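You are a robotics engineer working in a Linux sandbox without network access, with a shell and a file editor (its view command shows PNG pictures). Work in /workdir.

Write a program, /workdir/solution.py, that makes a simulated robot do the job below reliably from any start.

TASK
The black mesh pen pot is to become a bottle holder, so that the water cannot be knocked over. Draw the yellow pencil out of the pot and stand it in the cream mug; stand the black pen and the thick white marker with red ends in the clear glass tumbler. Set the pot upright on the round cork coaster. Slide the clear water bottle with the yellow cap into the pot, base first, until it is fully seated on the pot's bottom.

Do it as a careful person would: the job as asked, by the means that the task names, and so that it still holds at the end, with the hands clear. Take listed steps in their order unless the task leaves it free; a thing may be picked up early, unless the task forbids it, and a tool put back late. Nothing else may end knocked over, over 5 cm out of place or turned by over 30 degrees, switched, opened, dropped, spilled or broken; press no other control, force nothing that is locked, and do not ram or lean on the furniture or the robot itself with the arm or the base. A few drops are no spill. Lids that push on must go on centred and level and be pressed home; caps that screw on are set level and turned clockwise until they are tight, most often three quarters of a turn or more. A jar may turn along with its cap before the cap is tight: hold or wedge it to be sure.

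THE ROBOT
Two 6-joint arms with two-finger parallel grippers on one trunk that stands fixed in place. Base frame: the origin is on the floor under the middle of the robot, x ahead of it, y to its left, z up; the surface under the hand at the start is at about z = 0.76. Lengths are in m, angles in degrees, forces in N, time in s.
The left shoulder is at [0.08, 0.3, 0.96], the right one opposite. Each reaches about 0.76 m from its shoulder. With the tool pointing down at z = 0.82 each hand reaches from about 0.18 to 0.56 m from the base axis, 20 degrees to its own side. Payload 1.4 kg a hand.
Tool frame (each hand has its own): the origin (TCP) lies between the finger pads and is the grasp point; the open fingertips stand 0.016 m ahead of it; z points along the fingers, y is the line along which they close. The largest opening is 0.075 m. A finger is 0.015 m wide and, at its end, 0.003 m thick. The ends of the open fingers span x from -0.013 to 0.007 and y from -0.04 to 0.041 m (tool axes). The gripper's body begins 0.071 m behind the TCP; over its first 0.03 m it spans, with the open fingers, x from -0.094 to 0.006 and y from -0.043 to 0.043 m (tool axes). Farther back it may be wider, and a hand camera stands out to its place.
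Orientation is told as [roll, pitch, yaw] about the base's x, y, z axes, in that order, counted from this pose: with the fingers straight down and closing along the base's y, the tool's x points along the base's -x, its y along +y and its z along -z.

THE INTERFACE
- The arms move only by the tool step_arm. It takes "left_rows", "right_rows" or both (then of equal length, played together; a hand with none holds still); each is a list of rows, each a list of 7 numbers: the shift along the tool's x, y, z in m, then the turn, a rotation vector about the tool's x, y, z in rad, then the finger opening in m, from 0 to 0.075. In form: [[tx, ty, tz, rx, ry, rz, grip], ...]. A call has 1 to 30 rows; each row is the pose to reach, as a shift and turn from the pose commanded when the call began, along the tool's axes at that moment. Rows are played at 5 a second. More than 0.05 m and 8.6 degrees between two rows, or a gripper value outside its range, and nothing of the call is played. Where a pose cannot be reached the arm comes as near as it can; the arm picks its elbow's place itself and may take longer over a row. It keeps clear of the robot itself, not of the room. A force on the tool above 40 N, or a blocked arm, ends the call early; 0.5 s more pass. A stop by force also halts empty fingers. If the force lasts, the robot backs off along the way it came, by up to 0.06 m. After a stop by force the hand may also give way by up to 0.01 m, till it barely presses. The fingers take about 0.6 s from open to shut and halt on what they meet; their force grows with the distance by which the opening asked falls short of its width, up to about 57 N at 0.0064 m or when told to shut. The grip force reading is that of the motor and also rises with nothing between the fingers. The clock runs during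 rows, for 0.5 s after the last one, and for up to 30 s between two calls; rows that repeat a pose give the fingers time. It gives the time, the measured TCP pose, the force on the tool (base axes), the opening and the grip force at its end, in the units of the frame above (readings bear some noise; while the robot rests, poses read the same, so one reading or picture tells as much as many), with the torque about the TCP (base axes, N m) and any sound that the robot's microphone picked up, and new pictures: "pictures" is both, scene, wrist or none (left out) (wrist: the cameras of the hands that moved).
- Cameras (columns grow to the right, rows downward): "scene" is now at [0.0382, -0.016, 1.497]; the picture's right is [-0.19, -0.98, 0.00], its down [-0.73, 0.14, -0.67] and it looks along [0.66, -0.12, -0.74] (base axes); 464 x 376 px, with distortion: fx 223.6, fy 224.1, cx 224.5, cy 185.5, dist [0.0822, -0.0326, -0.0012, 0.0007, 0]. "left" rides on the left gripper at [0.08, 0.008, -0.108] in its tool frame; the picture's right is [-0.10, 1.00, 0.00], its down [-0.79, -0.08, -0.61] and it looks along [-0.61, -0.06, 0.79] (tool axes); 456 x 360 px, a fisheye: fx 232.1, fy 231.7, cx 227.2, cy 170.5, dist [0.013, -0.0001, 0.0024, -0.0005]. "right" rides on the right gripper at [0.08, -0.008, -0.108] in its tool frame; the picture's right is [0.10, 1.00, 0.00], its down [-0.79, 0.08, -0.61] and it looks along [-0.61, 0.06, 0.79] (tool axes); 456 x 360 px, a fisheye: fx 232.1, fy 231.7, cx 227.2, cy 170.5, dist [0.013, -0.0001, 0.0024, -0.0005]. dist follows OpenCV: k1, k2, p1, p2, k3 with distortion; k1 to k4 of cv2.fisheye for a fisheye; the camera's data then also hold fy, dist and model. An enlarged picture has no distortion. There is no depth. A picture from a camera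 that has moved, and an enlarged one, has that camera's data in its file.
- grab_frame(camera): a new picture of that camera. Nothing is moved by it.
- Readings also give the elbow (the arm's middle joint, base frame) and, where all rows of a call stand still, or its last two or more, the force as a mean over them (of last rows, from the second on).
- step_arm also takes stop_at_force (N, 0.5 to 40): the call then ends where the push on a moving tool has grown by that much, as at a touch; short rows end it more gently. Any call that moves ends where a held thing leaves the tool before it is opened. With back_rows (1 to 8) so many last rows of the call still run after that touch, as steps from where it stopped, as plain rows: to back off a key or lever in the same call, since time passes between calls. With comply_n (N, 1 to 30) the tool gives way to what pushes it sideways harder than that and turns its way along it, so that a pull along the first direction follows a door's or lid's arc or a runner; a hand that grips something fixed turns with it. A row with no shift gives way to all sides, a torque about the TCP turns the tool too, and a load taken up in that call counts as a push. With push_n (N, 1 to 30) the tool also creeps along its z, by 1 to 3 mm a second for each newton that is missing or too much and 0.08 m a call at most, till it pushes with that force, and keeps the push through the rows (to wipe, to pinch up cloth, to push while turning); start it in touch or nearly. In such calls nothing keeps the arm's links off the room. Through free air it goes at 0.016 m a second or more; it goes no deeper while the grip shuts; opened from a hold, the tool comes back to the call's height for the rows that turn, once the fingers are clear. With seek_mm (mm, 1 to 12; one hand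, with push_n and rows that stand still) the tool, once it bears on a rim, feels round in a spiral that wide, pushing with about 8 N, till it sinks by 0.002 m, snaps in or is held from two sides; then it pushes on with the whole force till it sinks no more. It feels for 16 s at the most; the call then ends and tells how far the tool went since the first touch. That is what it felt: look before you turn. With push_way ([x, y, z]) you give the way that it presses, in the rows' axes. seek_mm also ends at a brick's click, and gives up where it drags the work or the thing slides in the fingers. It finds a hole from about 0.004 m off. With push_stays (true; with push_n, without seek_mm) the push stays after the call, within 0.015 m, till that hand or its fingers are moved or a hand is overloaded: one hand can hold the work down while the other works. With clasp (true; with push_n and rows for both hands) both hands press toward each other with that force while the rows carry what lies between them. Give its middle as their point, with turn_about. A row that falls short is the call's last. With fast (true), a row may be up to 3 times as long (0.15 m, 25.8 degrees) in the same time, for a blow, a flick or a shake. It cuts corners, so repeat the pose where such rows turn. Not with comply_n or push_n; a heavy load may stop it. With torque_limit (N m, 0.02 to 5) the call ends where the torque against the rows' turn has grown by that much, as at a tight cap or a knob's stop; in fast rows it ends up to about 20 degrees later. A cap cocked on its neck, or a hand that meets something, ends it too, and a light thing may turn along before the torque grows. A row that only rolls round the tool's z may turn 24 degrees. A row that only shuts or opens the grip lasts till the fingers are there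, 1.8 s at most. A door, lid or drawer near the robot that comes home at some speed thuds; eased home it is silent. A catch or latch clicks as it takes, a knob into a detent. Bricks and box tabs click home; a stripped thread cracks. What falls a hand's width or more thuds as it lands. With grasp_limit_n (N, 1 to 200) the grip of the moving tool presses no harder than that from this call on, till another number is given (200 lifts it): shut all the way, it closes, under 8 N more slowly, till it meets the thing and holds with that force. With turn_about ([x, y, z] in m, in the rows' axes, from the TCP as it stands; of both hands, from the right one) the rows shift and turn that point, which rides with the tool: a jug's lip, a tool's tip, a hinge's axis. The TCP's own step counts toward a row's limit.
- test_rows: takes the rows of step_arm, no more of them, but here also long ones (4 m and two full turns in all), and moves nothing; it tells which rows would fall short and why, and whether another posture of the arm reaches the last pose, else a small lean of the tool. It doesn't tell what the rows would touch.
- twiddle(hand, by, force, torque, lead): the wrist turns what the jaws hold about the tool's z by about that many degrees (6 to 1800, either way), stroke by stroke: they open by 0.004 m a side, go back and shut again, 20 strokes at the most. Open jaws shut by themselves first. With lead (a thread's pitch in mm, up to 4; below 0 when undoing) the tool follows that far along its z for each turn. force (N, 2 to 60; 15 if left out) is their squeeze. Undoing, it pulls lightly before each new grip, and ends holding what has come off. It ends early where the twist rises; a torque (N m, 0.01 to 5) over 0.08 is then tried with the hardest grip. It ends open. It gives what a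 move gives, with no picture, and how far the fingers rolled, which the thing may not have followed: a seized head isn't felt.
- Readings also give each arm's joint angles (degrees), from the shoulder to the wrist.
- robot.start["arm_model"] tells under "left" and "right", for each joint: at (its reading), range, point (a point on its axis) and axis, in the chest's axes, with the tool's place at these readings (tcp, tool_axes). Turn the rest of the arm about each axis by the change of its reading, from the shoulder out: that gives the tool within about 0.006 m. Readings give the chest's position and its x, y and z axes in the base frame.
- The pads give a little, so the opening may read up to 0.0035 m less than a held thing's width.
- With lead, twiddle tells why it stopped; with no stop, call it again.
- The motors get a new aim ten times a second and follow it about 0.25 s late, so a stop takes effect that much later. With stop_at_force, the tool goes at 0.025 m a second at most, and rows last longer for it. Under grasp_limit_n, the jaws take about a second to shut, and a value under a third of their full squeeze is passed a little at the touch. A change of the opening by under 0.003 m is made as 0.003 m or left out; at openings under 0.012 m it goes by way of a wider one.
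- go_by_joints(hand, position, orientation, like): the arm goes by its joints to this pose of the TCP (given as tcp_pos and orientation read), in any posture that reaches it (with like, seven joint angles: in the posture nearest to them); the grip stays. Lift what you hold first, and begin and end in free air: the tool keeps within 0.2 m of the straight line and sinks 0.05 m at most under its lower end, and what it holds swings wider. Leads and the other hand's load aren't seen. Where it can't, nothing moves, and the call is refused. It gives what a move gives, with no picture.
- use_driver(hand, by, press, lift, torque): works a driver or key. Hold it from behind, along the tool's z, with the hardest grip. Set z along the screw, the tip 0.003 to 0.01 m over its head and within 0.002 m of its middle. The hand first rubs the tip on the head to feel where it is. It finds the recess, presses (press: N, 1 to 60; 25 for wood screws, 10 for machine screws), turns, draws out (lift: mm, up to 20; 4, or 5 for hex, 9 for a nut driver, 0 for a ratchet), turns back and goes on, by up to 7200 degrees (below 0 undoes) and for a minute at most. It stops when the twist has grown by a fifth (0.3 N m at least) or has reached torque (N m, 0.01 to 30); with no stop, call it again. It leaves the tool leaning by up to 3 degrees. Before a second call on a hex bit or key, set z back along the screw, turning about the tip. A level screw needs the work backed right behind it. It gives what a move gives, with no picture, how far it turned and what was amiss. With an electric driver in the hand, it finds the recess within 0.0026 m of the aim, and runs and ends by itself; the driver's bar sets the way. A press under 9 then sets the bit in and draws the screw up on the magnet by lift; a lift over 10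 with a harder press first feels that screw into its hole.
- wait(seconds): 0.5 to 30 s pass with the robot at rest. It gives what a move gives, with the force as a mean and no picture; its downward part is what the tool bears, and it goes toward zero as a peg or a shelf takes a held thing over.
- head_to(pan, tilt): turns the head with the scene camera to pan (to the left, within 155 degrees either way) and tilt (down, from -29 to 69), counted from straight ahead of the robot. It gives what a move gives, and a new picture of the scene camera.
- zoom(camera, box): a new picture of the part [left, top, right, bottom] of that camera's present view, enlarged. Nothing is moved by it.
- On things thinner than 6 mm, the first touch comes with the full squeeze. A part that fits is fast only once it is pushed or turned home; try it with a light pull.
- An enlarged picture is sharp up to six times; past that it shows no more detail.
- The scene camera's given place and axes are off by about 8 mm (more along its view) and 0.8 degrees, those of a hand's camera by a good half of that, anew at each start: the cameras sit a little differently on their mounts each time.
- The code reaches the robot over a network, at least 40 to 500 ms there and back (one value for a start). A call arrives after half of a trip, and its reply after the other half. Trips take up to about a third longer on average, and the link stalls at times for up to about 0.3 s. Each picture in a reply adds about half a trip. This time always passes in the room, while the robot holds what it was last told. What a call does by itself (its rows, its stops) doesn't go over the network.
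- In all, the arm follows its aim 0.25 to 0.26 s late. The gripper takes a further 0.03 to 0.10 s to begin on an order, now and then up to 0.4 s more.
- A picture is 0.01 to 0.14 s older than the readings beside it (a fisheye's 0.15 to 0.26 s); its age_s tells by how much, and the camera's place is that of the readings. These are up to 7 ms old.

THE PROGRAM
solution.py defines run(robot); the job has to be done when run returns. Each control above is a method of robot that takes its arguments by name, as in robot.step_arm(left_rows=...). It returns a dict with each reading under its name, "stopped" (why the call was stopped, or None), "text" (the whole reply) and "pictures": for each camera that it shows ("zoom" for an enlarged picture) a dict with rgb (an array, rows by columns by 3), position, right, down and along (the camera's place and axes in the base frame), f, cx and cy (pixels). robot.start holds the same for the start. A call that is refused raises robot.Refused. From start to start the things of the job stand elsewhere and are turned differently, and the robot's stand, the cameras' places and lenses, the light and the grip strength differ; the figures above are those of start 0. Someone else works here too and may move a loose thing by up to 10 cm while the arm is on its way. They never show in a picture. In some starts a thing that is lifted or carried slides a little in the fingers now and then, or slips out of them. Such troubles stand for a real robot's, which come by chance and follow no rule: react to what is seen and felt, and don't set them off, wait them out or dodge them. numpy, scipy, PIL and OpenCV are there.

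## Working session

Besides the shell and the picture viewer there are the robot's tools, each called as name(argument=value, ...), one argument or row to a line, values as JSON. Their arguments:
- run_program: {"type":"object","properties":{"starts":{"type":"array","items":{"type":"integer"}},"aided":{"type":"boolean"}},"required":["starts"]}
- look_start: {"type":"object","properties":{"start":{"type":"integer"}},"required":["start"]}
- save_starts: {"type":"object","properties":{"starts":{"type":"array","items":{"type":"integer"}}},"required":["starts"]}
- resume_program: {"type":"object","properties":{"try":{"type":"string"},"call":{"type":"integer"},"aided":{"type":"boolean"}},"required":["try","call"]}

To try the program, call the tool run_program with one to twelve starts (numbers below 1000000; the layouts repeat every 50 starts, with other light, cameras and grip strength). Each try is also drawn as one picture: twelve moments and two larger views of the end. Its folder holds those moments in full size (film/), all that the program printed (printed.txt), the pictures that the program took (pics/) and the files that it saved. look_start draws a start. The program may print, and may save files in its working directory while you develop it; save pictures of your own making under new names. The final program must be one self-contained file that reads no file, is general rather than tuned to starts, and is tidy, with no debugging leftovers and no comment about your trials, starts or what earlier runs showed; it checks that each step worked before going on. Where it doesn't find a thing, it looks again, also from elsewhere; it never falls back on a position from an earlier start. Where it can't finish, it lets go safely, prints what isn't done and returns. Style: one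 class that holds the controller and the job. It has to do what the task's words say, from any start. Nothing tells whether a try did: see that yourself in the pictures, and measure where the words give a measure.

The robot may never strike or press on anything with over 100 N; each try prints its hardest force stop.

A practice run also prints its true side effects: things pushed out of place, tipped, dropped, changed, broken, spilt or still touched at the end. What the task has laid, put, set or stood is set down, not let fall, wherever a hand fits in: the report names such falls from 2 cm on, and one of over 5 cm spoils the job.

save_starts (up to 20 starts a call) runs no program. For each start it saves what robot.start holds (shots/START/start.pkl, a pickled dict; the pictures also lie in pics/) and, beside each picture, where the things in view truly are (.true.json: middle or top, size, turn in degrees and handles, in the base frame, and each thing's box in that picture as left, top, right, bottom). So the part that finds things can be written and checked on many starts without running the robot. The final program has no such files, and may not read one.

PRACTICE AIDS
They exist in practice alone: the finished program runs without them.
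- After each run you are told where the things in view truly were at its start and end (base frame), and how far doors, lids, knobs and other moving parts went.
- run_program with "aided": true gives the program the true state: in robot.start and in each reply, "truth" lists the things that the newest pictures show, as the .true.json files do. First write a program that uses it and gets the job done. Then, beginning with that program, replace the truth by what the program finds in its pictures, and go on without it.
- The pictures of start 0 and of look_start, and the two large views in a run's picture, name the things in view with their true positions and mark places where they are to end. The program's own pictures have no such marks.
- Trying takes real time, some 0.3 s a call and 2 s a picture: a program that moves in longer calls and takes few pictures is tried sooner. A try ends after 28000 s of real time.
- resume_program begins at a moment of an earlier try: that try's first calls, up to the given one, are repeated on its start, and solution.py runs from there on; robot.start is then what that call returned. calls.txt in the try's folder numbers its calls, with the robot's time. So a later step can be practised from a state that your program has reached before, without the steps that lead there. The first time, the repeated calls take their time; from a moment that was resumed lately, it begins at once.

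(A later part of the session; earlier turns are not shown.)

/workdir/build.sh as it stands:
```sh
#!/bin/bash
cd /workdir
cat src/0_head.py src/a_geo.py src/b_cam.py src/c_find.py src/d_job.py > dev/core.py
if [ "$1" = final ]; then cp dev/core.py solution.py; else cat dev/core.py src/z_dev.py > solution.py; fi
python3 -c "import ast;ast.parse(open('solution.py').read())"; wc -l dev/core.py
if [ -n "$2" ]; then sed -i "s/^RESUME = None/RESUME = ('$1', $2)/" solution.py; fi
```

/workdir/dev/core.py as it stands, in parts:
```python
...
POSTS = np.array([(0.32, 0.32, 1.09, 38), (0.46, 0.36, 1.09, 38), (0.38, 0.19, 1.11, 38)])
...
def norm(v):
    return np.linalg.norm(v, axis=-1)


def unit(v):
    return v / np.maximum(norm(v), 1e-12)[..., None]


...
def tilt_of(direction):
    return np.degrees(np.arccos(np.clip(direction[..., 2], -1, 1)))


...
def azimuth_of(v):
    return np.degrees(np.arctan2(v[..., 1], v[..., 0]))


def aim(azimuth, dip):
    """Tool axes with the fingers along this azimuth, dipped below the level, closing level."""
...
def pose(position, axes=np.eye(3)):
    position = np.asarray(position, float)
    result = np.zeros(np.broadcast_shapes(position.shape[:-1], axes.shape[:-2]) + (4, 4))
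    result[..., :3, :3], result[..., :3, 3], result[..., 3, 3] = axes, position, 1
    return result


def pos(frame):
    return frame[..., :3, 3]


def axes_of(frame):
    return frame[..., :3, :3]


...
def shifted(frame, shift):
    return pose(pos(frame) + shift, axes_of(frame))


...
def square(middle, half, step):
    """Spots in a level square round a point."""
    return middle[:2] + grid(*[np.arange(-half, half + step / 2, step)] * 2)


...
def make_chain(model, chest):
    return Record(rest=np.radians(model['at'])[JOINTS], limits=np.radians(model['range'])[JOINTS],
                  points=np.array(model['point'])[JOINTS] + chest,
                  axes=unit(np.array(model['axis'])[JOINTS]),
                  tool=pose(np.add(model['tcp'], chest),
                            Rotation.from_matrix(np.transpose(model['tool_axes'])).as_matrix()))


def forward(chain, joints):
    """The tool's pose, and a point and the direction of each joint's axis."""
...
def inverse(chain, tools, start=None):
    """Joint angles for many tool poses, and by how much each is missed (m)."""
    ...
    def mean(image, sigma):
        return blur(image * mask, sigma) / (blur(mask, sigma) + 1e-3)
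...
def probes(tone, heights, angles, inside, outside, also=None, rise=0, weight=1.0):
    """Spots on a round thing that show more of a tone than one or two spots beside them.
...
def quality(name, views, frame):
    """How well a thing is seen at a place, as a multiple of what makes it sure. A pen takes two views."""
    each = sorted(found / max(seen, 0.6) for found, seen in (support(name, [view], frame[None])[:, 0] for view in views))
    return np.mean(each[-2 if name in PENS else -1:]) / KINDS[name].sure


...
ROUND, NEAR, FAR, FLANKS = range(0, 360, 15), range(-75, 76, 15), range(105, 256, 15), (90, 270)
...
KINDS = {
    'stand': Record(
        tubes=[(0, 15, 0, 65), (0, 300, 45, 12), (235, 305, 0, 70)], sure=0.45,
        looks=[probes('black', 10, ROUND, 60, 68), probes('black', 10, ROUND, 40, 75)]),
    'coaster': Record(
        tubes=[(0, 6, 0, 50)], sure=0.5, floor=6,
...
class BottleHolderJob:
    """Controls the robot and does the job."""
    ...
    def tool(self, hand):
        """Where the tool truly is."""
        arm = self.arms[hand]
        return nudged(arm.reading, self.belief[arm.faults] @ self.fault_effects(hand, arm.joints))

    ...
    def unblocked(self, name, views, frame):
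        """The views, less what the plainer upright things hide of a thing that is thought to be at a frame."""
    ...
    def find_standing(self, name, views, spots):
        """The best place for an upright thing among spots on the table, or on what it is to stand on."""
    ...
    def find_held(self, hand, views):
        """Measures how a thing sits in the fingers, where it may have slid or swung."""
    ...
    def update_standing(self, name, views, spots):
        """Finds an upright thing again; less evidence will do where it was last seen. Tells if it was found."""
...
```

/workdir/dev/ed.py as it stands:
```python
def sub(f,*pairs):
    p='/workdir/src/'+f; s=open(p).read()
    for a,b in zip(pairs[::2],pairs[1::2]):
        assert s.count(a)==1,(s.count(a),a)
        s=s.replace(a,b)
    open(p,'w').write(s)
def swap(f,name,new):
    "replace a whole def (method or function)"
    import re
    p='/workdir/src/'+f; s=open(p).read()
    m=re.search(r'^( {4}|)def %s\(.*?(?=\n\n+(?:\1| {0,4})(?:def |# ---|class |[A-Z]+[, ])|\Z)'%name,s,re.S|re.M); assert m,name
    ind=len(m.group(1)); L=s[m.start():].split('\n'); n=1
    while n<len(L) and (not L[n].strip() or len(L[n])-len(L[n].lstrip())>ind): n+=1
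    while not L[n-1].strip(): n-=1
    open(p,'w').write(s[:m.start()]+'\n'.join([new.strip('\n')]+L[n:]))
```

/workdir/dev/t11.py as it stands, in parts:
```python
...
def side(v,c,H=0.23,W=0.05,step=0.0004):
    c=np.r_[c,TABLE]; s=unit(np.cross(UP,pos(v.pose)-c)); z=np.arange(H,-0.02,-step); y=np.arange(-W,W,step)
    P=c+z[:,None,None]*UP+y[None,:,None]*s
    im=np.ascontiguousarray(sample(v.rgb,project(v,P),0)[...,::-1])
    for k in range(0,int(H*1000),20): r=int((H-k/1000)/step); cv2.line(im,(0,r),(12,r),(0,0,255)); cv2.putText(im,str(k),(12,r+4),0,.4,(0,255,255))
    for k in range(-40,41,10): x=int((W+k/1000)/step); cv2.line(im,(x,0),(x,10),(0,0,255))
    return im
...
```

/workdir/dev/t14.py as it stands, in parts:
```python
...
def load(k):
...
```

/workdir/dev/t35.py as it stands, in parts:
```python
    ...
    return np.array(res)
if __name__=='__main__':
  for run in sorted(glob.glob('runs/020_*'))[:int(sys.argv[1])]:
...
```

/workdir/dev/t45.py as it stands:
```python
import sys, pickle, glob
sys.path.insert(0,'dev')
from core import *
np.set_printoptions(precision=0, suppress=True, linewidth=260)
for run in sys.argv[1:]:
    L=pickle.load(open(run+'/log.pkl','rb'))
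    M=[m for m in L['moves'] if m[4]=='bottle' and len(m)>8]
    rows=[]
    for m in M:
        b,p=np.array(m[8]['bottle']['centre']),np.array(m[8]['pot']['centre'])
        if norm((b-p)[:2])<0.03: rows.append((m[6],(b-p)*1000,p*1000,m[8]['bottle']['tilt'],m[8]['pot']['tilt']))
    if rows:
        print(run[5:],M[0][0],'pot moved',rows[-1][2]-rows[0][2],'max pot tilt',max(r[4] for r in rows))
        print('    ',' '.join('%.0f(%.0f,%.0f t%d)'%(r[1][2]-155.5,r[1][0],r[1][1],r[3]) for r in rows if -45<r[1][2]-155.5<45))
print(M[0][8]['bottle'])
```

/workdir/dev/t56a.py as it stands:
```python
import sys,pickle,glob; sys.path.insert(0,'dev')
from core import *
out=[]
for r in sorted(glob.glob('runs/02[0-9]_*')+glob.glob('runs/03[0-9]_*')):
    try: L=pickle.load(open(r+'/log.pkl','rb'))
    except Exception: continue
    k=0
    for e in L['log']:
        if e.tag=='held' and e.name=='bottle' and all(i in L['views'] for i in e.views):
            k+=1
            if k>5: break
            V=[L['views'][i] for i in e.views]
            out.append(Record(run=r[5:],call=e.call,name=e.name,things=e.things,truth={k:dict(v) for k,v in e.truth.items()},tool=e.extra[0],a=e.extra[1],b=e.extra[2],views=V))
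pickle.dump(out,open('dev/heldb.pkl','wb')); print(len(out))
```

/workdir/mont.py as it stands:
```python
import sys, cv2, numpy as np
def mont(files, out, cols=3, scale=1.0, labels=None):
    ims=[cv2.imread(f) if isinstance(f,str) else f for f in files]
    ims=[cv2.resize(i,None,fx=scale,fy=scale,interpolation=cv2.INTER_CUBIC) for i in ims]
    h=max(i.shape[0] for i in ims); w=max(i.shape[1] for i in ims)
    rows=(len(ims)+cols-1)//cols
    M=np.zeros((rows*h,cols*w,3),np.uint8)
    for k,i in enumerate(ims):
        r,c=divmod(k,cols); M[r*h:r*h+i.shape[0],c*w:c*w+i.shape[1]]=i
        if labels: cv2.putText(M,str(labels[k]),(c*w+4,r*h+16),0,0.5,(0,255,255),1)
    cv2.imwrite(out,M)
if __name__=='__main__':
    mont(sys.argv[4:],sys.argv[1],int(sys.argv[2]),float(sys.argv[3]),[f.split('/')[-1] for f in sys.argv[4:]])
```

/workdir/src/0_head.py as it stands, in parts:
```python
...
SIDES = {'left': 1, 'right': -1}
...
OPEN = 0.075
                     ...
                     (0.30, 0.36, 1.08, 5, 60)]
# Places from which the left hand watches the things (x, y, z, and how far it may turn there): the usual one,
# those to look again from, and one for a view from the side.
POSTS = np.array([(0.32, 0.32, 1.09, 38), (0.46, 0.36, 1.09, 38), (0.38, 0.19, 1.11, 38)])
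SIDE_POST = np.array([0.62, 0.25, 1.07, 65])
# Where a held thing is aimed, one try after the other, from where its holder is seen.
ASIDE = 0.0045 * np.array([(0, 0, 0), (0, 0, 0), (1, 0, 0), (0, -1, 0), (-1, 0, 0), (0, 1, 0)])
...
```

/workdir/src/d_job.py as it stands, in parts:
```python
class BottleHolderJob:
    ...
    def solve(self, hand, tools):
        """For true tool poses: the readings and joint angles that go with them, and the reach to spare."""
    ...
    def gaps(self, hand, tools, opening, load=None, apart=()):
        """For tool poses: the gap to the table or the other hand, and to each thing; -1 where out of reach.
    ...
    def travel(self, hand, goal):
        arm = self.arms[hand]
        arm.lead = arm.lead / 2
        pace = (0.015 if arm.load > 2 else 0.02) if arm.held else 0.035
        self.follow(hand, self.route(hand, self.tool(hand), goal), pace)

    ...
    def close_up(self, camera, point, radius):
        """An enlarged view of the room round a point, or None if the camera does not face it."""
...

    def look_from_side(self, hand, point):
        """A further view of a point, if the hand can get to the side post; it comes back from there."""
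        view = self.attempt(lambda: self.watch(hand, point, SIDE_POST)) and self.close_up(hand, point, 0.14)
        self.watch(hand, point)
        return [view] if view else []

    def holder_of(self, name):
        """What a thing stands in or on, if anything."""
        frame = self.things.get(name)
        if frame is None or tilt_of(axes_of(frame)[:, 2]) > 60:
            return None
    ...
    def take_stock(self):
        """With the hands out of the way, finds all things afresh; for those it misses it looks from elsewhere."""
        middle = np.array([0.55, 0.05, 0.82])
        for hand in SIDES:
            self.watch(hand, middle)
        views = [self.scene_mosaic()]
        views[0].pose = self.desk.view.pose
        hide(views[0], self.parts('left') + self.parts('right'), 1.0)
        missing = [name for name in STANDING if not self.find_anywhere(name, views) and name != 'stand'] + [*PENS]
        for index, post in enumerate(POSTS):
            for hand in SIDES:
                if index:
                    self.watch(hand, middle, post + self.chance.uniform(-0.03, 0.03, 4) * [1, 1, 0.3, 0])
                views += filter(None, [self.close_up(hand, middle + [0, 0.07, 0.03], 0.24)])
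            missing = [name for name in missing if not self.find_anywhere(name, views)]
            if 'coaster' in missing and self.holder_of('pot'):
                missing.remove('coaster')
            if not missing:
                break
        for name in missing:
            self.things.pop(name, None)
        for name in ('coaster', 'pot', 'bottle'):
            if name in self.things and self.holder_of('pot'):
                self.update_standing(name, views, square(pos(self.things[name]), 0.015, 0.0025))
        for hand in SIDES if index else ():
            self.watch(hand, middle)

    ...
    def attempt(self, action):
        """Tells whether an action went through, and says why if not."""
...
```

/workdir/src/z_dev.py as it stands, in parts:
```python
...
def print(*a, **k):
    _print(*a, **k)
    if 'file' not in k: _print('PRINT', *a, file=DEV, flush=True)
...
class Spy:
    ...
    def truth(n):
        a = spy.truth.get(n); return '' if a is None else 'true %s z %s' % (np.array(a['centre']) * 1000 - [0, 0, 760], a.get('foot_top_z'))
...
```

```bash
cd /workdir && cat > dev/t59.py <<'EOF'
import sys,pickle; sys.path.insert(0,'dev')
from core import *
np.set_printoptions(precision=2,suppress=True,linewidth=200)
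L=pickle.load(open('runs/030_start50/log.pkl','rb'))
ch=make_chain(L['start']['arm_model']['left'],L['start']['chest position'])
def post(point,p):
    place=np.array(p[:3]); sight = unit(point - place + [0.09, -0.06, 0])
    az, dip = np.clip(azimuth_of(sight), -p[3], p[3]), np.clip(tilt_of(sight) - 76, 26, 60)
    T=pose(place,aim(az,dip)); j,m=inverse(ch,T[None]); c=forward(ch,j)[1][:,1:4]
    slack=norm(np.diff(c,axis=1)).sum(1)-norm(c[:,2]-c[:,0]); C=T@L['mounts']['left']
    loc=(point-pos(C))@axes_of(C)
    return az,dip,m[0]*1000,slack[0]*1000,azimuth_of(point-pos(C)),np.degrees(np.arctan2(loc[0],loc[2])),np.degrees(np.arctan2(loc[1],loc[2]))
for tx,ty in [(0.45,-0.12),(0.45,-0.06),(0.48,-0.17),(0.59,-0.23),(0.57,0.03),(0.62,0.01),(0.71,-0.03),(0.67,-0.18)]:
    P=np.array([tx,ty,0.896]); a=post(P,POSTS[0])
    print(tx,ty,'usual %.0f'%a[4],' | '.join('az %.0f dip %.0f miss %.0f slack %.0f dir %.0f off %.0f %.0f'%post(P,[x,ty+dy,z,w]) for x,dy,z,w in [(0.58,0.22,1.06,55),(0.6,0.22,1.04,55)]))
EOF
python3 dev/t59.py
```

```text
0.45 -0.12 usual -67 az -55 dip 44 miss 2 slack 0 dir -102 off -43 -27 | az -55 dip 41 miss 0 slack 5 dir -105 off -47 -27
0.45 -0.06 usual -65 az -55 dip 44 miss 0 slack 3 dir -102 off -43 -27 | az -55 dip 41 miss 0 slack 9 dir -105 off -47 -27
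0.48 -0.17 usual -66 az -55 dip 44 miss 14 slack 2 dir -97 off -38 -26 | az -55 dip 41 miss 4 slack 0 dir -100 off -42 -25
0.59 -0.23 usual -60 az -55 dip 43 miss 23 slack 7 dir -78 off -20 -23 | az -55 dip 40 miss 19 slack 7 dir -81 off -24 -22
0.57 0.03 usual -48 az -55 dip 43 miss 0 slack 0 dir -81 off -23 -23 | az -55 dip 41 miss 0 slack 3 dir -84 off -27 -22
0.62 0.01 usual -45 az -55 dip 42 miss 0 slack 7 dir -73 off -16 -22 | az -55 dip 40 miss 0 slack 9 dir -76 off -19 -22
0.71 -0.03 usual -42 az -52 dip 39 miss 0 slack 27 dir -59 off -5 -22 | az -54 dip 37 miss 0 slack 24 dir -62 off -6 -22
0.67 -0.18 usual -53 az -55 dip 40 miss 0 slack 0 dir -65 off -9 -22 | az -55 dip 38 miss 0 slack 3 dir -68 off -12 -22
```

```bash
cd /workdir && python3 dev/t56a.py && cat > dev/t56.py <<'EOF'
import sys,pickle,glob; sys.path.insert(0,'dev')
from core import *
import core
np.set_printoptions(precision=1,suppress=True,linewidth=200)
def cases():
    out=[]
    for c in pickle.load(open('dev/heldb.pkl','rb')):
        b=c.truth['bottle']
        if b['centre'][2]<0.97 or 'lid' not in c.truth: continue
        ax=np.subtract(c.truth['lid']['centre'],b['centre'])
        c.lid_ok=abs(norm(ax)-0.104)<0.0025 and abs(tilt_of(unit(ax))-b['tilt'])<1.3
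        c.foot=np.array(b['centre'])-0.1065*unit(ax)-c.truth['pot']['centre']+[0,0,0.049]
        c.mid=np.array(b['centre'])-c.truth['pot']['centre']+[0,0,0.049]
        out.append(c)
    return out
def errs(c,H,pot):
    F=c.tool@H
    return (pos(F)-pos(pot)-c.foot)*1000, (pos(F)+0.1065*axes_of(F)[:,2]-pos(pot)-c.mid)*1000
if __name__=='__main__':
    for c in cases():
        e0,m0=errs(c,c.a,c.things['pot']); e1,m1=errs(c,c.b,c.things['pot'])
        print(c.run,c.call,len(c.views),c.lid_ok,'az %.0f dip %.0f'%(azimuth_of(axes_of(c.tool)[:,2]),tilt_of(axes_of(c.tool)[:,2])-90),'foot',e0,e1,'mid',m0,m1)
EOF
python3 dev/t56.py
```

```text
94
027_start27 37 2 True az 71 dip 20 foot [ 1.6 -0.2  0.1] [ 1.4 -0.8  0.7] mid [2.6 1.1 0.2] [ 2.2 -0.   0.7]
028_start27 33 2 True az -40 dip 19 foot [ 5.5 -2.4 -3.9] [1.9 0.7 2.1] mid [ 4.7 -1.7 -3.9] [2.5 0.1 2.1]
028_start27 52 2 True az -40 dip 19 foot [ 1.8 -0.8  1.4] [0.8 0.1 3.8] mid [ 2.2 -1.3  1.4] [ 0.8 -0.1  3.8]
028_start27 154 2 True az 64 dip 31 foot [11.2 -1.4  1.1] [ 4.6 -1.2  0.4] mid [ 7.2 -0.2  1.1] [4.  0.  0.4]
029_start21 298 2 True az -16 dip -0 foot [ 5.1 -4.2 -1.4] [11.2 -5.7 -0.1] mid [ 4.2 -4.2 -1.4] [ 7.3 -4.9 -0.1]
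029_start21 313 2 True az -16 dip 1 foot [13.7  1.9 -0.1] [-2.6  5.7  1.2] mid [ 7.7 -0.2  0.1] [-1.8  2.1  1.1]
029_start30 287 2 True az -8 dip 19 foot [3.  0.9 0.1] [0.2 1.  0.9] mid [ 3.2 -0.   0.1] [0.6 0.1 0.9]
029_start31 300 2 True az 8 dip 19 foot [ 3.8 -1.  -1.2] [ 0.3 -1.2  1.4] mid [ 3.5 -0.7 -1.2] [ 2.7 -0.7  1.4]
029_start32 299 2 True az 40 dip 10 foot [-0.9 -1.1 -2. ] [ 0.4 -0.2  1. ] mid [-0.3  0.  -1.9] [0.7 0.7 1.1]
029_start34 325 2 True az 16 dip 19 foot [ 0.5 -2.2 -0.2] [0.8 1.1 0.4] mid [ 1.2 -1.7 -0.2] [1.3 0.  0.4]
029_start35 305 2 True az -0 dip 20 foot [ 0.5  1.7 -0.7] [-3.1  1.3  0.7] mid [ 0.7  2.  -0.7] [-0.1  1.8  0.7]
029_start36 295 2 True az -8 dip -0 foot [ 1.9  0.5 -1.9] [ 5.5 -0.3  0.6] mid [ 1.8  0.4 -1.9] [ 4.3 -0.1  0.6]
029_start37 284 2 True az 48 dip 20 foot [ 1.   1.7 -2.7] [ 1.7  0.8 -0.4] mid [ 2.3  2.  -2.7] [ 0.5 -0.9 -0.4]
029_start38 290 2 True az 24 dip 20 foot [ 1.9  0.8 -0.4] [0.7 0.9 0.7] mid [ 2.1  0.7 -0.4] [1.3 0.5 0.7]
029_start39 297 2 True az 0 dip 19 foot [ 0.9 -3.7 -0.4] [ 0.1 -2.9 -0.2] mid [ 1.6 -2.  -0.4] [ 1.7 -1.6 -0.2]
030_start33 286 2 True az 24 dip 19 foot [1.8 3.  0.6] [2.3 0.4 2.4] mid [1.8 3.1 0.6] [4.4 2.7 2.4]
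030_start50 298 2 True az 8 dip 9 foot [ 0.8 -0.5 -4.3] [0.5 0.4 0.1] mid [ 0.6  0.3 -4.3] [0.1 0.6 0.1]
030_start51 343 2 True az -16 dip 9 foot [ 4.  -0.4 -0.5] [ 0.7  2.2 -0.2] mid [ 4.2 -0.9 -0.5] [ 2.5  0.4 -0.2]
030_start52 286 2 True az 1 dip 18 foot [ 1.9 -0.7 -0.7] [ 1.4 -1.7  3.8] mid [ 2.1 -0.2 -0.7] [ 3.3 -0.6  3.8]
030_start53 289 2 True az 16 dip 20 foot [ 2.1 -2.2  0.7] [ 0.7 -1.1  0.3] mid [ 2.1 -1.8  0.7] [ 0.2 -1.7  0.3]
030_start54 298 2 True az 16 dip 19 foot [ 3.8 -0.8 -1.2] [-0.2 -1.9  0.7] mid [ 3.9 -0.1 -1.2] [ 1.9 -0.7  0.7]
030_start55 301 2 True az 40 dip 30 foot [ 2.4 -2.6  1.8] [ 2.8 -3.1  3.5] mid [ 2.5 -1.8  1.8] [ 2.5 -2.3  3.5]
030_start56 288 2 True az 0 dip 19 foot [ 6.6 -1.4  0.4] [ 1.3 -0.7  5.2] mid [ 5.1 -1.3  0.4] [ 1.5 -1.   5.2]
030_start57 424 2 True az -8 dip 18 foot [ 0.5 -0.4  0.6] [-0.5  1.2  1. ] mid [ 1.8 -0.7  0.6] [1.3 0.1 1.1]
030_start58 303 2 True az 48 dip 10 foot [ 2.9 -1.9 -2.6] [1.8 0.9 0.3] mid [ 3.2 -1.9 -2.6] [ 2.2 -0.9  0.3]
030_start71 292 2 True az -16 dip -0 foot [ 2.6 -6.8  0.1] [14.2 -9.3  0.2] mid [ 2.8 -6.9  0.1] [ 8.8 -8.1  0.1]
030_start77 303 2 True az 80 dip 10 foot [ 3.6  0.7 -1.3] [ 1.2 -0.5  1. ] mid [ 2.1  0.8 -1.3] [ 0.7 -0.9  1. ]
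```

```bash
cd /workdir && sed -i 's/\[(0.58,0.22,1.06,55),(0.6,0.22,1.04,55)\]/[(0.58,0.24,1.02,50),(0.6,0.24,1.01,50)]/' dev/t59.py && python3 dev/t59.py; sed -i 's/\[(0.58,0.24,1.02,50),(0.6,0.24,1.01,50)\]/[(0.58,0.2-ty,1.02,50),(0.6,0.2-ty,1.02,50)]/' dev/t59.py && python3 dev/t59.py
```

```text
0.45 -0.12 usual -67 az -50 dip 36 miss 0 slack 59 dir -99 off -48 -24 | az -50 dip 34 miss 0 slack 54 dir -103 off -51 -24
0.45 -0.06 usual -65 az -50 dip 36 miss 0 slack 62 dir -99 off -48 -24 | az -50 dip 34 miss 0 slack 57 dir -103 off -51 -24
0.48 -0.17 usual -66 az -50 dip 36 miss 0 slack 50 dir -95 off -43 -23 | az -50 dip 35 miss 0 slack 45 dir -98 off -46 -23
0.59 -0.23 usual -60 az -50 dip 35 miss 0 slack 37 dir -77 off -25 -21 | az -50 dip 34 miss 0 slack 30 dir -80 off -29 -20
0.57 0.03 usual -48 az -50 dip 36 miss 0 slack 54 dir -80 off -28 -21 | az -50 dip 34 miss 0 slack 46 dir -83 off -32 -21
0.62 0.01 usual -45 az -50 dip 35 miss 0 slack 61 dir -72 off -21 -21 | az -50 dip 34 miss 0 slack 53 dir -75 off -24 -20
0.71 -0.03 usual -42 az -50 dip 32 miss 0 slack 74 dir -60 off -8 -21 | az -50 dip 32 miss 0 slack 65 dir -62 off -11 -20
0.67 -0.18 usual -53 az -50 dip 34 miss 0 slack 59 dir -65 off -14 -21 | az -50 dip 33 miss 0 slack 51 dir -68 off -16 -20
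0.45 -0.12 usual -67 az -50 dip 32 miss 0 slack 77 dir -98 off -47 -22 | az -50 dip 32 miss 0 slack 60 dir -100 off -49 -22
0.45 -0.06 usual -65 az -50 dip 35 miss 0 slack 66 dir -99 off -47 -24 | az -50 dip 35 miss 0 slack 50 dir -102 off -51 -24
0.48 -0.17 usual -66 az -50 dip 30 miss 0 slack 83 dir -93 off -43 -20 | az -50 dip 30 miss 0 slack 67 dir -96 off -45 -21
0.59 -0.23 usual -60 az -50 dip 28 miss 0 slack 91 dir -81 off -31 -19 | az -50 dip 28 miss 0 slack 74 dir -83 off -33 -19
0.57 0.03 usual -48 az -50 dip 41 miss 0 slack 45 dir -77 off -25 -23 | az -50 dip 42 miss 0 slack 26 dir -81 off -29 -23
0.62 0.01 usual -45 az -50 dip 38 miss 0 slack 56 dir -69 off -18 -21 | az -50 dip 38 miss 0 slack 37 dir -73 off -21 -22
0.71 -0.03 usual -42 az -50 dip 33 miss 0 slack 74 dir -59 off -8 -21 | az -50 dip 33 miss 0 slack 55 dir -61 off -10 -21
0.67 -0.18 usual -53 az -50 dip 29 miss 0 slack 89 dir -72 off -21 -20 | az -50 dip 29 miss 0 slack 71 dir -74 off -23 -20
```

```bash
cd /workdir && cat > dev/t60.py <<'EOF'
import sys; sys.path.insert(0,'dev')
from t56 import *
C=[c for c in cases() if c.lid_ok]
base=list(KINDS['bottle'].looks)
variants={'base':base,
 'sharp':base+[probes('cool',range(62,103,10),FLANKS,31.2,33.2),probes('cool',range(10,56,9),FLANKS,29.5,33.5)],
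 'low':base+[probes('cool',range(10,56,9),FLANKS,29.5,33.5,weight=2)],
 'pale':base+[probes('pale',range(62,103,10),FLANKS,31,33.4),probes('cool',range(10,56,9),FLANKS,30,33.5),probes('cool',1,NEAR,26,26,rise=-4,weight=0.5)],
}
def pin(job,name,view):
    V=job.unblocked(name,[view],job.things[name])
    f=job.find_standing(name,V,square(pos(job.things[name]),0.004,0.002))
    w=Record(**vars(view))
    if f.quality>0.9: w.pose=shifted(view.pose,pos(job.things[name])-pos(f.frame))
    return w
import itertools
for (vn,looks),pn in itertools.product(variants.items(),(0,1)):
    if len(sys.argv)>1 and vn not in sys.argv[1:]: continue
    KINDS['bottle'].looks=looks; E=[];M=[];Q=[]
    for c in C:
        job=BottleHolderJob.__new__(BottleHolderJob); arm=Record(held='bottle',in_hand=c.a); job.arms={'left':arm}; job.tool=lambda h:c.tool; job.things=dict(c.things)
        job.update_standing('pot',c.views,square(pos(job.things['pot']),0.01,0.0025))
        V=[pin(job,'pot',v) for v in c.views] if pn else c.views
        ok=job.find_held('left',V); e,m=errs(c,arm.in_hand,job.things['pot']); E.append(e); M.append(m)
        Q.append(quality('bottle',job.unblocked('bottle',V,c.tool@arm.in_hand),c.tool@arm.in_hand))
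    E,M=np.array(E),np.array(M); n=norm(E[:,:2]); good=np.array(['start21' not in c.run and 'start71' not in c.run for c in C])
    print(vn,pn,'foot mean',E[good].mean(0),'sd',E[good].std(0),'rms %.1f'%np.sqrt((n[good]**2).mean()),'mid rms %.1f'%np.sqrt((norm(M[good,:2])**2).mean()),'worst',np.sort(n[good])[-4:],'single',n[~good],'q',np.percentile(Q,[0,10,50]),flush=True)
EOF
time python3 dev/t60.py
```

```text
base 0 foot mean [ 1.1 -0.1  1.3] sd [1.7 1.4 1.4] rms 2.4 mid rms 2.5 worst [3.5 4.1 4.7 5.5] single [12.6  6.2 16.9] q [1.  1.  1.3]Traceback (most recent call last):
  File "/workdir/dev/t60.py", line 23, in <module>
    V=[pin(job,'pot',v) for v in c.views] if pn else c.views
       ~~~^^^^^^^^^^^^^
  File "/workdir/dev/t60.py", line 12, in pin
    f=job.find_standing(name,V,square(pos(job.things[name]),0.004,0.002))
  File "/workdir/dev/core.py", line 1167, in find_standing
    rough = best_fit(name, views, place, spots, 2)
  File "/workdir/dev/core.py", line 600, in best_fit
    frames = place(best_of(score, guesses, rounds, 60 * guesses.shape[1])[0][None])[0]
                   ~~~~~~~^^^^^^^^^^^^^^^^^^^^^^^^^^^^^^^^^^^^^^^^^^^^^^^
  File "/workdir/dev/core.py", line 158, in best_of
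    fresh = centres + 0.8 * rng.standard_normal((count, 30)) @ (elite - elite.mean(0)) / 30 ** 0.5
                      ~~~~~~~~~~~~~~~~~~~~~~~~~~~~~~~~~~~~~~~^~~~~~~~~~~~~~~~~~~~~~~~~
ValueError: matmul: Input operand 1 has a mismatch in its core dimension 0, with gufunc signature (n?,k),(k,m?)->(n?,m?) (size 25 is different from 30)

real	0m8.201s
user	0m7.847s
sys	0m0.816s
```

```bash
cd /workdir && sed -i 's/0.004,0.002))/0.006,0.002))/' dev/t60.py && time python3 dev/t60.py
```

```text
base 0 foot mean [ 1.1 -0.1  1.3] sd [1.7 1.4 1.4] rms 2.4 mid rms 2.5 worst [3.5 4.1 4.7 5.5] single [12.6  6.2 16.9] q [1.  1.  1.3]
base 1 foot mean [0.4 0.8 1.6] sd [2.2 1.6 2.4] rms 2.9 mid rms 2.1 worst [3.7 5.  5.5 5.6] single [ 5.4  6.5 17. ] q [1.  1.  1.3]
sharp 0 foot mean [ 1.7 -0.4  1.4] sd [1.5 1.2 1.6] rms 2.6 mid rms 2.5 worst [3.5 3.9 4.7 5.3] single [ 9.   6.5 13.2] q [0.9 1.1 1.3]
sharp 1 foot mean [-0.2  0.9  1.8] sd [2.1 1.6 2.5] rms 2.8 mid rms 2.2 worst [3.7 4.5 5.  5.3] single [ 8.9  6.4 11.2] q [0.9 1.1 1.3]
low 0 foot mean [ 2.  -0.5  1.6] sd [1.5 1.6 1.7] rms 3.1 mid rms 2.7 worst [4.4 5.2 5.5 5.6] single [10.   5.4 16.5] q [1.1 1.3 1.5]
low 1 foot mean [0.2 0.2 2.2] sd [2.1 1.5 1.7] rms 2.7 mid rms 2.4 worst [3.2 3.5 5.2 6. ] single [10.1  6.1 17.2] q [1.1 1.2 1.5]
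pale 0 foot mean [ 1.3 -0.3  1.1] sd [1.6 1.6 1.3] rms 2.6 mid rms 2.5 worst [3.7 4.6 5.  5.7] single [9.  5.3 9.4] q [1.1 1.2 1.5]
pale 1 foot mean [-0.3  0.6  1.3] sd [2.2 1.6 2.2] rms 2.8 mid rms 2.0 worst [4.6 4.6 5.  5. ] single [ 9.   5.3 11.8] q [1.1 1.2 1.5]
real	1m7.277s
user	1m6.655s
sys	0m3.545s
```

```bash
cd /workdir && python3 - <<'EOF'
import sys; sys.path.insert(0,'dev')
from ed import *
sub('0_head.py',"""# Places from which the left hand watches the things (x, y, z, and how far it may turn there): the usual one,
# those to look again from, and one for a view from the side.
POSTS = np.array([(0.32, 0.32, 1.09, 38), (0.46, 0.36, 1.09, 38), (0.38, 0.19, 1.11, 38)])
SIDE_POST = np.array([0.62, 0.25, 1.07, 65])
""","""# Places from which the left hand watches the things: the usual one, and those to look again from.
POSTS = np.array([(0.32, 0.32, 1.09), (0.46, 0.36, 1.09), (0.38, 0.19, 1.11)])
""")
swap('d_job.py','watch','''    def facing(self, hand, point, place, widest=38):
        """The tool pose at a place from which its camera faces a point, turned by at most widest degrees."""
        sight = unit(point - place + [0.09, -0.06 * SIDES[hand], 0])
        return pose(place, aim(np.clip(azimuth_of(sight), -widest, widest), np.clip(tilt_of(sight) - 76, 26, 60)))

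    def watch(self, hand, point, post=POSTS[0]):
        """Takes a hand out of the way, with its camera facing a point."""
        self.travel(hand, self.facing(hand, point, post * [1, SIDES[hand], 1]))
''')
swap('d_job.py','look_from_side','''    def look_from_side(self, hand, point):
        """A further view of a point, from as far round it as the hand can get; the hand comes back from there."""
        for ahead in (0.11, 0.07, 0.03, -0.01, -0.05, -0.09):
            tool = self.facing(hand, point, np.r_[point[:2] + [ahead, 0.25 * SIDES[hand]], 1.02], 55)
            if self.gaps(hand, tool, OPEN).min() > 0.025 and self.solve(hand, tool[None])[2] > 0.012:
                view = self.attempt(lambda: self.travel(hand, tool)) and self.close_up(hand, point, 0.14)
                self.watch(hand, point)
                return [view] if view else []
        return []
''')
sub('d_job.py',"self.chance.uniform(-0.03, 0.03, 4) * [1, 1, 0.3, 0]","self.chance.uniform(-1, 1, 3) * [0.03, 0.03, 0.01]")
EOF
grep -n 'STOCK' runs/030_start71/dev.txt runs/030_start55/dev.txt runs/030_start53/dev.txt| cut -c1-100; ./build.sh 030_start71 $(grep STOCK runs/030_start71/dev.txt | sed -n 5p | sed 's/^\[\([0-9]*\).*/\1/'); grep '^RESUME' solution.py
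```

```text
runs/030_start71/dev.txt:23:[37 42/155s] STOCK [{'pencil': 'mug'}, {'pen': 'tumbler', 'marker': 'tum
runs/030_start71/dev.txt:78:[97 131/387s] STOCK [{'pen': 'tumbler', 'marker': 'tumbler'}, {'pot': 'c
runs/030_start71/dev.txt:132:[156 224/636s] STOCK [{'marker': 'tumbler'}, {'pot': 'coaster'}, {'bott
runs/030_start71/dev.txt:186:[216 312/851s] STOCK [{'pot': 'coaster'}, {'bottle': 'pot'}]
runs/030_start71/dev.txt:241:[270 385/1011s] STOCK [{'bottle': 'pot'}]
runs/030_start71/dev.txt:306:[331 474/1278s] STOCK []
runs/030_start55/dev.txt:23:[37 43/131s] STOCK [{'pencil': 'mug'}, {'pen': 'tumbler', 'marker': 'tum
runs/030_start55/dev.txt:75:[97 137/392s] STOCK [{'pen': 'tumbler', 'marker': 'tumbler'}, {'pot': 'c
runs/030_start55/dev.txt:137:[167 247/702s] STOCK [{'pen': 'tumbler'}, {'pot': 'coaster'}, {'bottle'
runs/030_start55/dev.txt:191:[231 346/927s] STOCK [{'pot': 'coaster'}, {'bottle': 'pot'}]
runs/030_start55/dev.txt:245:[280 416/1091s] STOCK [{'bottle': 'pot'}]
runs/030_start55/dev.txt:301:[340 509/1381s] STOCK []
runs/030_start53/dev.txt:23:[37 43/159s] STOCK [{'pencil': 'mug'}, {'pen': 'tumbler', 'marker': 'tum
runs/030_start53/dev.txt:76:[98 143/396s] STOCK [{'pen': 'tumbler', 'marker': 'tumbler'}, {'pot': 'c
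runs/030_start53/dev.txt:130:[160 244/663s] STOCK [{'pen': 'tumbler'}, {'pot': 'coaster'}, {'bottle'
runs/030_start53/dev.txt:182:[219 336/867s] STOCK [{'pot': 'coaster'}, {'bottle': 'pot'}]
runs/030_start53/dev.txt:231:[269 407/1021s] STOCK [{'bottle': 'pot'}]
runs/030_start53/dev.txt:286:[324 490/1268s] STOCK []
1507 dev/core.py
RESUME = ('030_start71', 270)
```

resume_program(
  try="030_start71",
  call=270,
  aided=true,
)

```text
start 71: the program ran to its end; ended at 600 s after 134 calls; force stops 0; side effects: none; picture: runs/031_start71/film.png
truly, at the start (base frame, m): pencil middle [0.431, 0.065, 0.849], turned 11.0 degrees; mug middle [0.48, 0.211, 0.807], turned 54.0 degrees; marker pen middle [0.471, 0.057, 0.831], turned -124.0 degrees; tumbler middle [0.626, 0.143, 0.806], turned 169.0 degrees; pen middle [0.452, 0.045, 0.835], turned 66.0 degrees; pen pot middle [0.462, 0.071, 0.809], turned 130.0 degrees; coaster middle [0.618, 0.011, 0.763], turned -48.0 degrees; water bottle middle [0.433, -0.167, 0.866], turned 75.0 degrees; lid middle [0.433, -0.167, 0.97], turned 75.0 degrees; backtick key middle [0.49, -0.571, 0.792], slid to -0.0 (shut 0.0, open 0.004); escape key middle [0.514, -0.566, 0.795], slid to -0.0 (shut 0.0, open 0.004); tab key middle [0.473, -0.58, 0.79], slid to -0.0 (shut 0.0, open 0.004); control key middle [0.417, -0.589, 0.785], slid to -0.0 (shut 0.0, open 0.004); caps lock key middle [0.455, -0.586, 0.788], slid to -0.0 (shut 0.0, open 0.004); shift key middle [0.437, -0.595, 0.787], slid to -0.0 (shut 0.0, open 0.004); one key middle [0.494, -0.59, 0.792], slid to -0.0 (shut 0.0, open 0.004)
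truly, at the end (base frame, m): pencil middle [0.453, 0.187, 0.838], turned 14.0 degrees; mug middle [0.48, 0.211, 0.807], turned 54.0 degrees; marker pen middle [0.651, 0.151, 0.839], turned -160.0 degrees; tumbler middle [0.626, 0.143, 0.806], turned 169.0 degrees; pen middle [0.605, 0.122, 0.841], turned 36.0 degrees; pen pot middle [0.623, 0.025, 0.815], turned 122.0 degrees; coaster middle [0.619, 0.013, 0.763], turned -49.0 degrees; water bottle middle [0.62, 0.025, 0.876], turned 53.0 degrees; control key middle [0.417, -0.589, 0.785], slid to -0.0 (shut 0.0, open 0.004); caps lock key middle [0.455, -0.586, 0.788], slid to -0.0 (shut 0.0, open 0.004); shift key middle [0.437, -0.595, 0.787], slid to -0.0 (shut 0.0, open 0.004); lid middle [0.62, 0.026, 0.98], turned 53.0 degrees; meta key middle [0.422, -0.612, 0.785], slid to -0.0 (shut 0.0, open 0.004); a key middle [0.46, -0.612, 0.788], slid to -0.0 (shut 0.0, open 0.004); z key middle [0.444, -0.625, 0.787], slid to -0.0 (shut 0.0, open 0.004); alt key middle [0.426, -0.636, 0.785], slid to -0.0 (shut 0.0, open 0.004)
truly, parts that move: backtick key slides from 0 (shut) to 4 (open) mm: -0 at the start, -0 to -0 on the way, -0 at the end; escape key slides from 0 (shut) to 4 (open) mm: -0 at the start, -0 to -0 on the way, -0 at the end; tab key slides from 0 (shut) to 4 (open) mm: -0 at the start, -0 to -0 on the way, -0 at the end; control key slides from 0 (shut) to 4 (open) mm: -0 at the start, -0 to -0 on the way, -0 at the end; caps lock key slides from 0 (shut) to 4 (open) mm: -0 at the start, -0 to -0 on the way, -0 at the end; shift key slides from 0 (shut) to 4 (open) mm: -0 at the start, -0 to -0 on the way, -0 at the end; one key slides from 0 (shut) to 4 (open) mm: -0 at the start, -0 to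 -0 on the way, -0 at the end; monitor power button slides from 0 (shut) to 2 (open) mm: -0 at the start, -0 to -0 on the way, -0 at the end
The job is done.
```

```bash
cd /workdir && grep -vE 'stand (tumbler|mug|stand|coaster)|inside' runs/031_start71/dev.txt | cut -c1-150 | tail -62; python3 dev/t45.py runs/031*
```

```text
[26 426/68s] LIFTED gap 0.0302
[27 427/72s]  plan place ('right', 'pot') [621.9  10.1 967.9] az -16 dip -0
[29 436/97s]   settle [-0.3  0.3  4.5  0.3 -0.5  0.1] lead [ 1.7 -0.5 -1.4 -0.2  0.2 -0.1]
[31 439/110s]   learn left True [ 0.4  1.4 -0.2  0.   0.   0.3]
[34 443/129s]   learn left True [-0.2 -0.5 -0.1 -0.1 -0.  -0.1]
[36 443/135s]   learn right False [0. 0. 0. 0. 0. 0.]
[37 443/137s]   stand pot [621.1  11.9   6. ] tilt 0 q 1.44 3 8649
[37 443/138s]   held bottle q 1.02 change [-1.2  1.2  0.8 -0.   0.9  0.3] [624.8  12.4 133.9] tilt 1
[37 443/138s]      centre [625.4  10.7 241.9] true [622.  14. 240.] z [0.893, 1.107]
[37 443/138s]  plan place ('right', 'pot') [617.1  12.7 966.6] az -16 dip -1
[38 448/144s]   settle [1.6 0.2 0.6 0.1 0.3 0.3] lead [ 1.7 -0.5 -1.4 -0.2  0.2 -0.1]
[44 460/179s] STALL [ 0.5  0.6 77.   2.1 -1.9 -0.1] lead [ 1.7 -0.5 -1.4 -0.2  0.2 -0.1]
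[45 463/188s]  plan place ('right', 'pot') [617.1  12.7 966.6] az -16 dip -1
[47 466/194s]   settle [ 0.9  1.3 -4.1 -0.3  0.2  0. ] lead [ 0.2 -1.3  1.4  0.1 -0.1 -0. ]
[49 469/206s]   learn left True [ 0.3  0.3 -0.   0.1  0.   0.1]
[52 474/219s]   learn left True [-0.  -1.4 -0.  -0.1 -0.1 -0.3]
[54 474/224s]   learn right False [0. 0. 0. 0. 0. 0.]
[55 474/226s]   stand pot [621.2  16.3   6. ] tilt 0 q 1.37 3 8649
[55 474/227s]   held bottle q 1.06 change [ 0.1 -1.5  1.8 -0.  -0.5 -0.4] [622.7  10.1 123.8] tilt 1
[55 474/227s]      centre [622.3  11.6 231.8] true [619.  14. 229.] z [0.882, 1.096]
[55 474/227s]  plan place ('right', 'pot') [617.2  17.4 966.7] az -16 dip -1
[58 480/238s]   settle [-1.   0.3  1.4  0.1  0.2  0.2] lead [ 0.6 -0.2 -2.4 -0.1  0.4  0. ]
[66 497/289s] STALL [ 0.2 -0.1 76.1  1.5 -1.8 -0.1] lead [ 0.6 -0.2 -2.4 -0.1  0.4  0. ]
[67 500/296s]  plan place ('right', 'pot') [617.2  17.4 966.7] az -16 dip -1
[69 503/304s]   settle [ 0.7  1.  -3.2 -0.3 -0.   0.2] lead [-0.1 -0.8  2.3  0.1 -0.2 -0. ]
[71 506/318s]   learn left True [-0.1  1.6 -0.1  0.   0.   0.3]
[74 511/333s]   learn left True [ 0.2 -1.4  0.1 -0.  -0.  -0.3]
[76 511/339s]   learn right False [0. 0. 0. 0. 0. 0.]
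[77 511/341s]   stand pot [620.9  21.7   6. ] tilt 0 q 1.37 3 8649
[77 511/341s]   held bottle q 1.14 change [ 1.  -2.1  0.7  0.  -0.2 -0.5] [621.7  14.7 124.7] tilt 1
[77 511/341s]      centre [621.6  16.1 232.6] true [618.  20. 231.] z [0.884, 1.097]
[77 511/341s]  plan place ('right', 'pot') [617.   23.  967.8] az -16 dip -0
[79 516/353s]   settle [-0.8  0.   2.4  0.1 -0.1  0.1] lead [ 1.1  0.2 -2.7 -0.5  0.5 -0. ]
[85 528/395s] STALL [ 0.1  0.7 75.2  1.5 -1.6  0.1] lead [ 1.1  0.2 -2.7 -0.5  0.5 -0. ]
[86 531/405s]  plan place ('right', 'pot') [617.   23.  967.8] az -16 dip -0
[89 535/417s]   settle [ 0.3  0.5 -3.3 -0.2  0.1 -0.1] lead [-1.1 -1.8  4.4  0.4 -0.2 -0.3]
[91 539/433s]   learn left True [-0.2  1.6 -0.6  0.1  0.1  0.2]
[94 543/447s]   learn left True [ 0.2 -1.6  0.4 -0.1 -0.1 -0.3]
[96 543/452s]   learn right False [0. 0. 0. 0. 0. 0.]
[97 543/454s]   stand pot [622.9  26.3   6. ] tilt 0 q 1.35 3 8649
[97 543/455s]   held bottle q 1.09 change [ 1.2  2.1 -3.9  0.1  1.2  0.6] [617.8  24.8 125. ] tilt 1
[97 543/455s]      centre [619.8  23.4 233. ] true [617.  27. 232.] z [0.885, 1.1]
[97 543/455s]  plan place ('right', 'pot') [618.7  27.6 969. ] az -16 dip -2
[98 547/460s]   settle [-0.1 -0.3  2.2  0.5 -0.2 -0.1] lead [-1.1 -1.8  4.4  0.4 -0.2 -0.3]
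[109 568/521s]   lower [ 0.3  0.4 -0.4 -0.2  0.2  0.1] lead [ 0.6 -0.8 -8.8 -0.5  0.5 -0.3]
[112 568/526s]   learn right False [0. 0. 0. 0. 0. 0.]
[113 568/529s]   stand pot [623.7  23.9   6. ] tilt 0 q 1.37 2 8649
[113 568/529s]   held bottle q 1.50 change [-2.4  2.2 -0.6  0.  -1.5  0.4] [622.7  23.8  23. ] tilt 1
[113 568/529s]      centre [620.   24.2 130.9] true [619.  25. 130.] z [0.783, 0.996]
[114 571/533s]   lower [-0.1  0.7 -0.5  0.  -0.1  0. ] lead [ 0.6 -1.3 -8.5 -0.5  0.6 -0.3]
[120 582/550s]  fingers right 0.053 gap 0.0531
[121 585/552s] SET DOWN
[129 592/563s]   stand bottle [621.1  26.3   9. ] tilt 0 q 1.49 1 107520
[129 592/565s]   stand pot [ 715.  -482.9    0. ] tilt 0 q 0.75 1 107520
[129 592/565s]   stand pot [609.8  24.3   6. ] tilt 0 q 1.33 1 49
[130 592/572s]   learn left True [-0.3  1.4  0.6  0.  -0.   0.2]
[132 592/575s]   learn right True [-0.1  0.5  0.1  0.  -0.   0.1]
[133 592/579s]   stand pot [611.1  18.1   6. ] tilt 0 q 1.35 3 169
[133 592/579s]   stand bottle [620.3  26.5   9. ] tilt 0 q 1.47 3 169
[133 592/579s] STOCK []
PRINT The job is done.
[133 592/579s] END
031_start71 right pot moved [-1. 15.  0.] max pot tilt 4
     30(-3,5 t1) 30(-2,4 t1) 24(-3,3 t0) 15(-3,3 t1) 7(-4,3 t1) -3(-5,3 t1) -4(-2,3 t2) -4(-2,3 t3) -5(-3,4 t3) 15(-5,1 t0) 18(-5,1 t0) 18(-5,1 t0) 28(-4,5 t1) 28(-6,5 t1) 25(-7,6 t1) 21(-7,6 t1) 10(-6,6 t1) -1(-5,7 t1) -2(-4,6 t2) -6(-3,4 t2) -7(-3,4 t3) -7(-4,3 t3) -7(-3,3 t3) 16(-5,0 t1) 15(-6,0 t1) 19(-4,0 t0) 36(-1,5 t2) 27(-1,5 t1) 20(0,5 t1) 9(0,6 t1) -3(0,5 t1) -6(0,3 t2) -7(0,3 t3) -7(0,3 t3) 21(-3,3 t1) 15(-6,2 t1) 20(-8,2 t1) 20(-8,2 t1) 28(-6,2 t1) 24(-6,2 t1) 15(-6,1 t1) 12(-6,1 t1) 1(-7,1 t1) -9(-5,2 t1) -20(-5,2 t1) -30(-4,1 t1) -43(-5,0 t1)
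{'name': 'water bottle', 'centre': [0.435, -0.165, 0.901], 'size': [0.064, 0.064, 0.213], 'yaw': 75.0, 'tilt': 1, 'foot_top_z': [0.793, 1.008]}
```

```bash
cd /workdir && S=640 C=2 python3 dev/show.py 031_start71 37; python3 - <<'EOF'
import sys; sys.path[:0]=['dev','.']
from show import *
L=load('031_start71')
for e in L['log']:
    if e.tag=='held': 
        print(e.call,{n:(np.array(e.truth[n]['centre'])*1000) for n in ('pot','coaster','bottle','lid')},{n:pos(e.things[n])*1000 for n in ('pot','coaster')},[pos(L['views'][i].pose) for i in e.views])
EOF
```

```text
37 {'pot': array([624.,  10., 815.]), 'coaster': array([618.,  11., 763.]), 'bottle': array([ 622.,   14., 1000.]), 'lid': array([ 621.,   13., 1103.])} {'pot': array([621.08,  11.86, 766.  ]), 'coaster': array([615.86,  13.13, 760.  ])} [array([0.23, 0.4 , 1.08]), array([0.03, 0.  , 1.49]), array([0.54, 0.37, 1.01])]
55 {'pot': array([624.,  13., 815.]), 'coaster': array([619.,  11., 763.]), 'bottle': array([619.,  14., 989.]), 'lid': array([ 619.,   15., 1092.])} {'pot': array([621.21,  16.31, 766.  ]), 'coaster': array([617.25,  13.45, 760.  ])} [array([0.23, 0.4 , 1.08]), array([0.03, 0.  , 1.49]), array([0.54, 0.37, 1.01])]
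77 {'pot': array([623.,  20., 815.]), 'coaster': array([619.,  12., 763.]), 'bottle': array([618.,  20., 991.]), 'lid': array([ 618.,   19., 1094.])} {'pot': array([620.91,  21.66, 766.  ]), 'coaster': array([617.62,  15.83, 760.  ])} [array([0.23, 0.4 , 1.08]), array([0.03, 0.  , 1.49]), array([0.54, 0.37, 1.01])]
97 {'pot': array([625.,  24., 815.]), 'coaster': array([620.,  13., 763.]), 'bottle': array([617.,  27., 992.]), 'lid': array([ 618.,   25., 1096.])} {'pot': array([622.92,  26.32, 766.  ]), 'coaster': array([617.13,  15.12, 760.  ])} [array([0.23, 0.4 , 1.08]), array([0.03, 0.  , 1.49]), array([0.54, 0.38, 1.01])]
113 {'pot': array([624.,  25., 815.]), 'coaster': array([619.,  13., 763.]), 'bottle': array([619.,  25., 890.]), 'lid': array([619.,  25., 993.])} {'pot': array([623.72,  23.93, 766.  ]), 'coaster': array([616.02,  14.62, 760.  ])} [array([0.23, 0.4 , 1.08]), array([0.03, 0.  , 1.49])]
```

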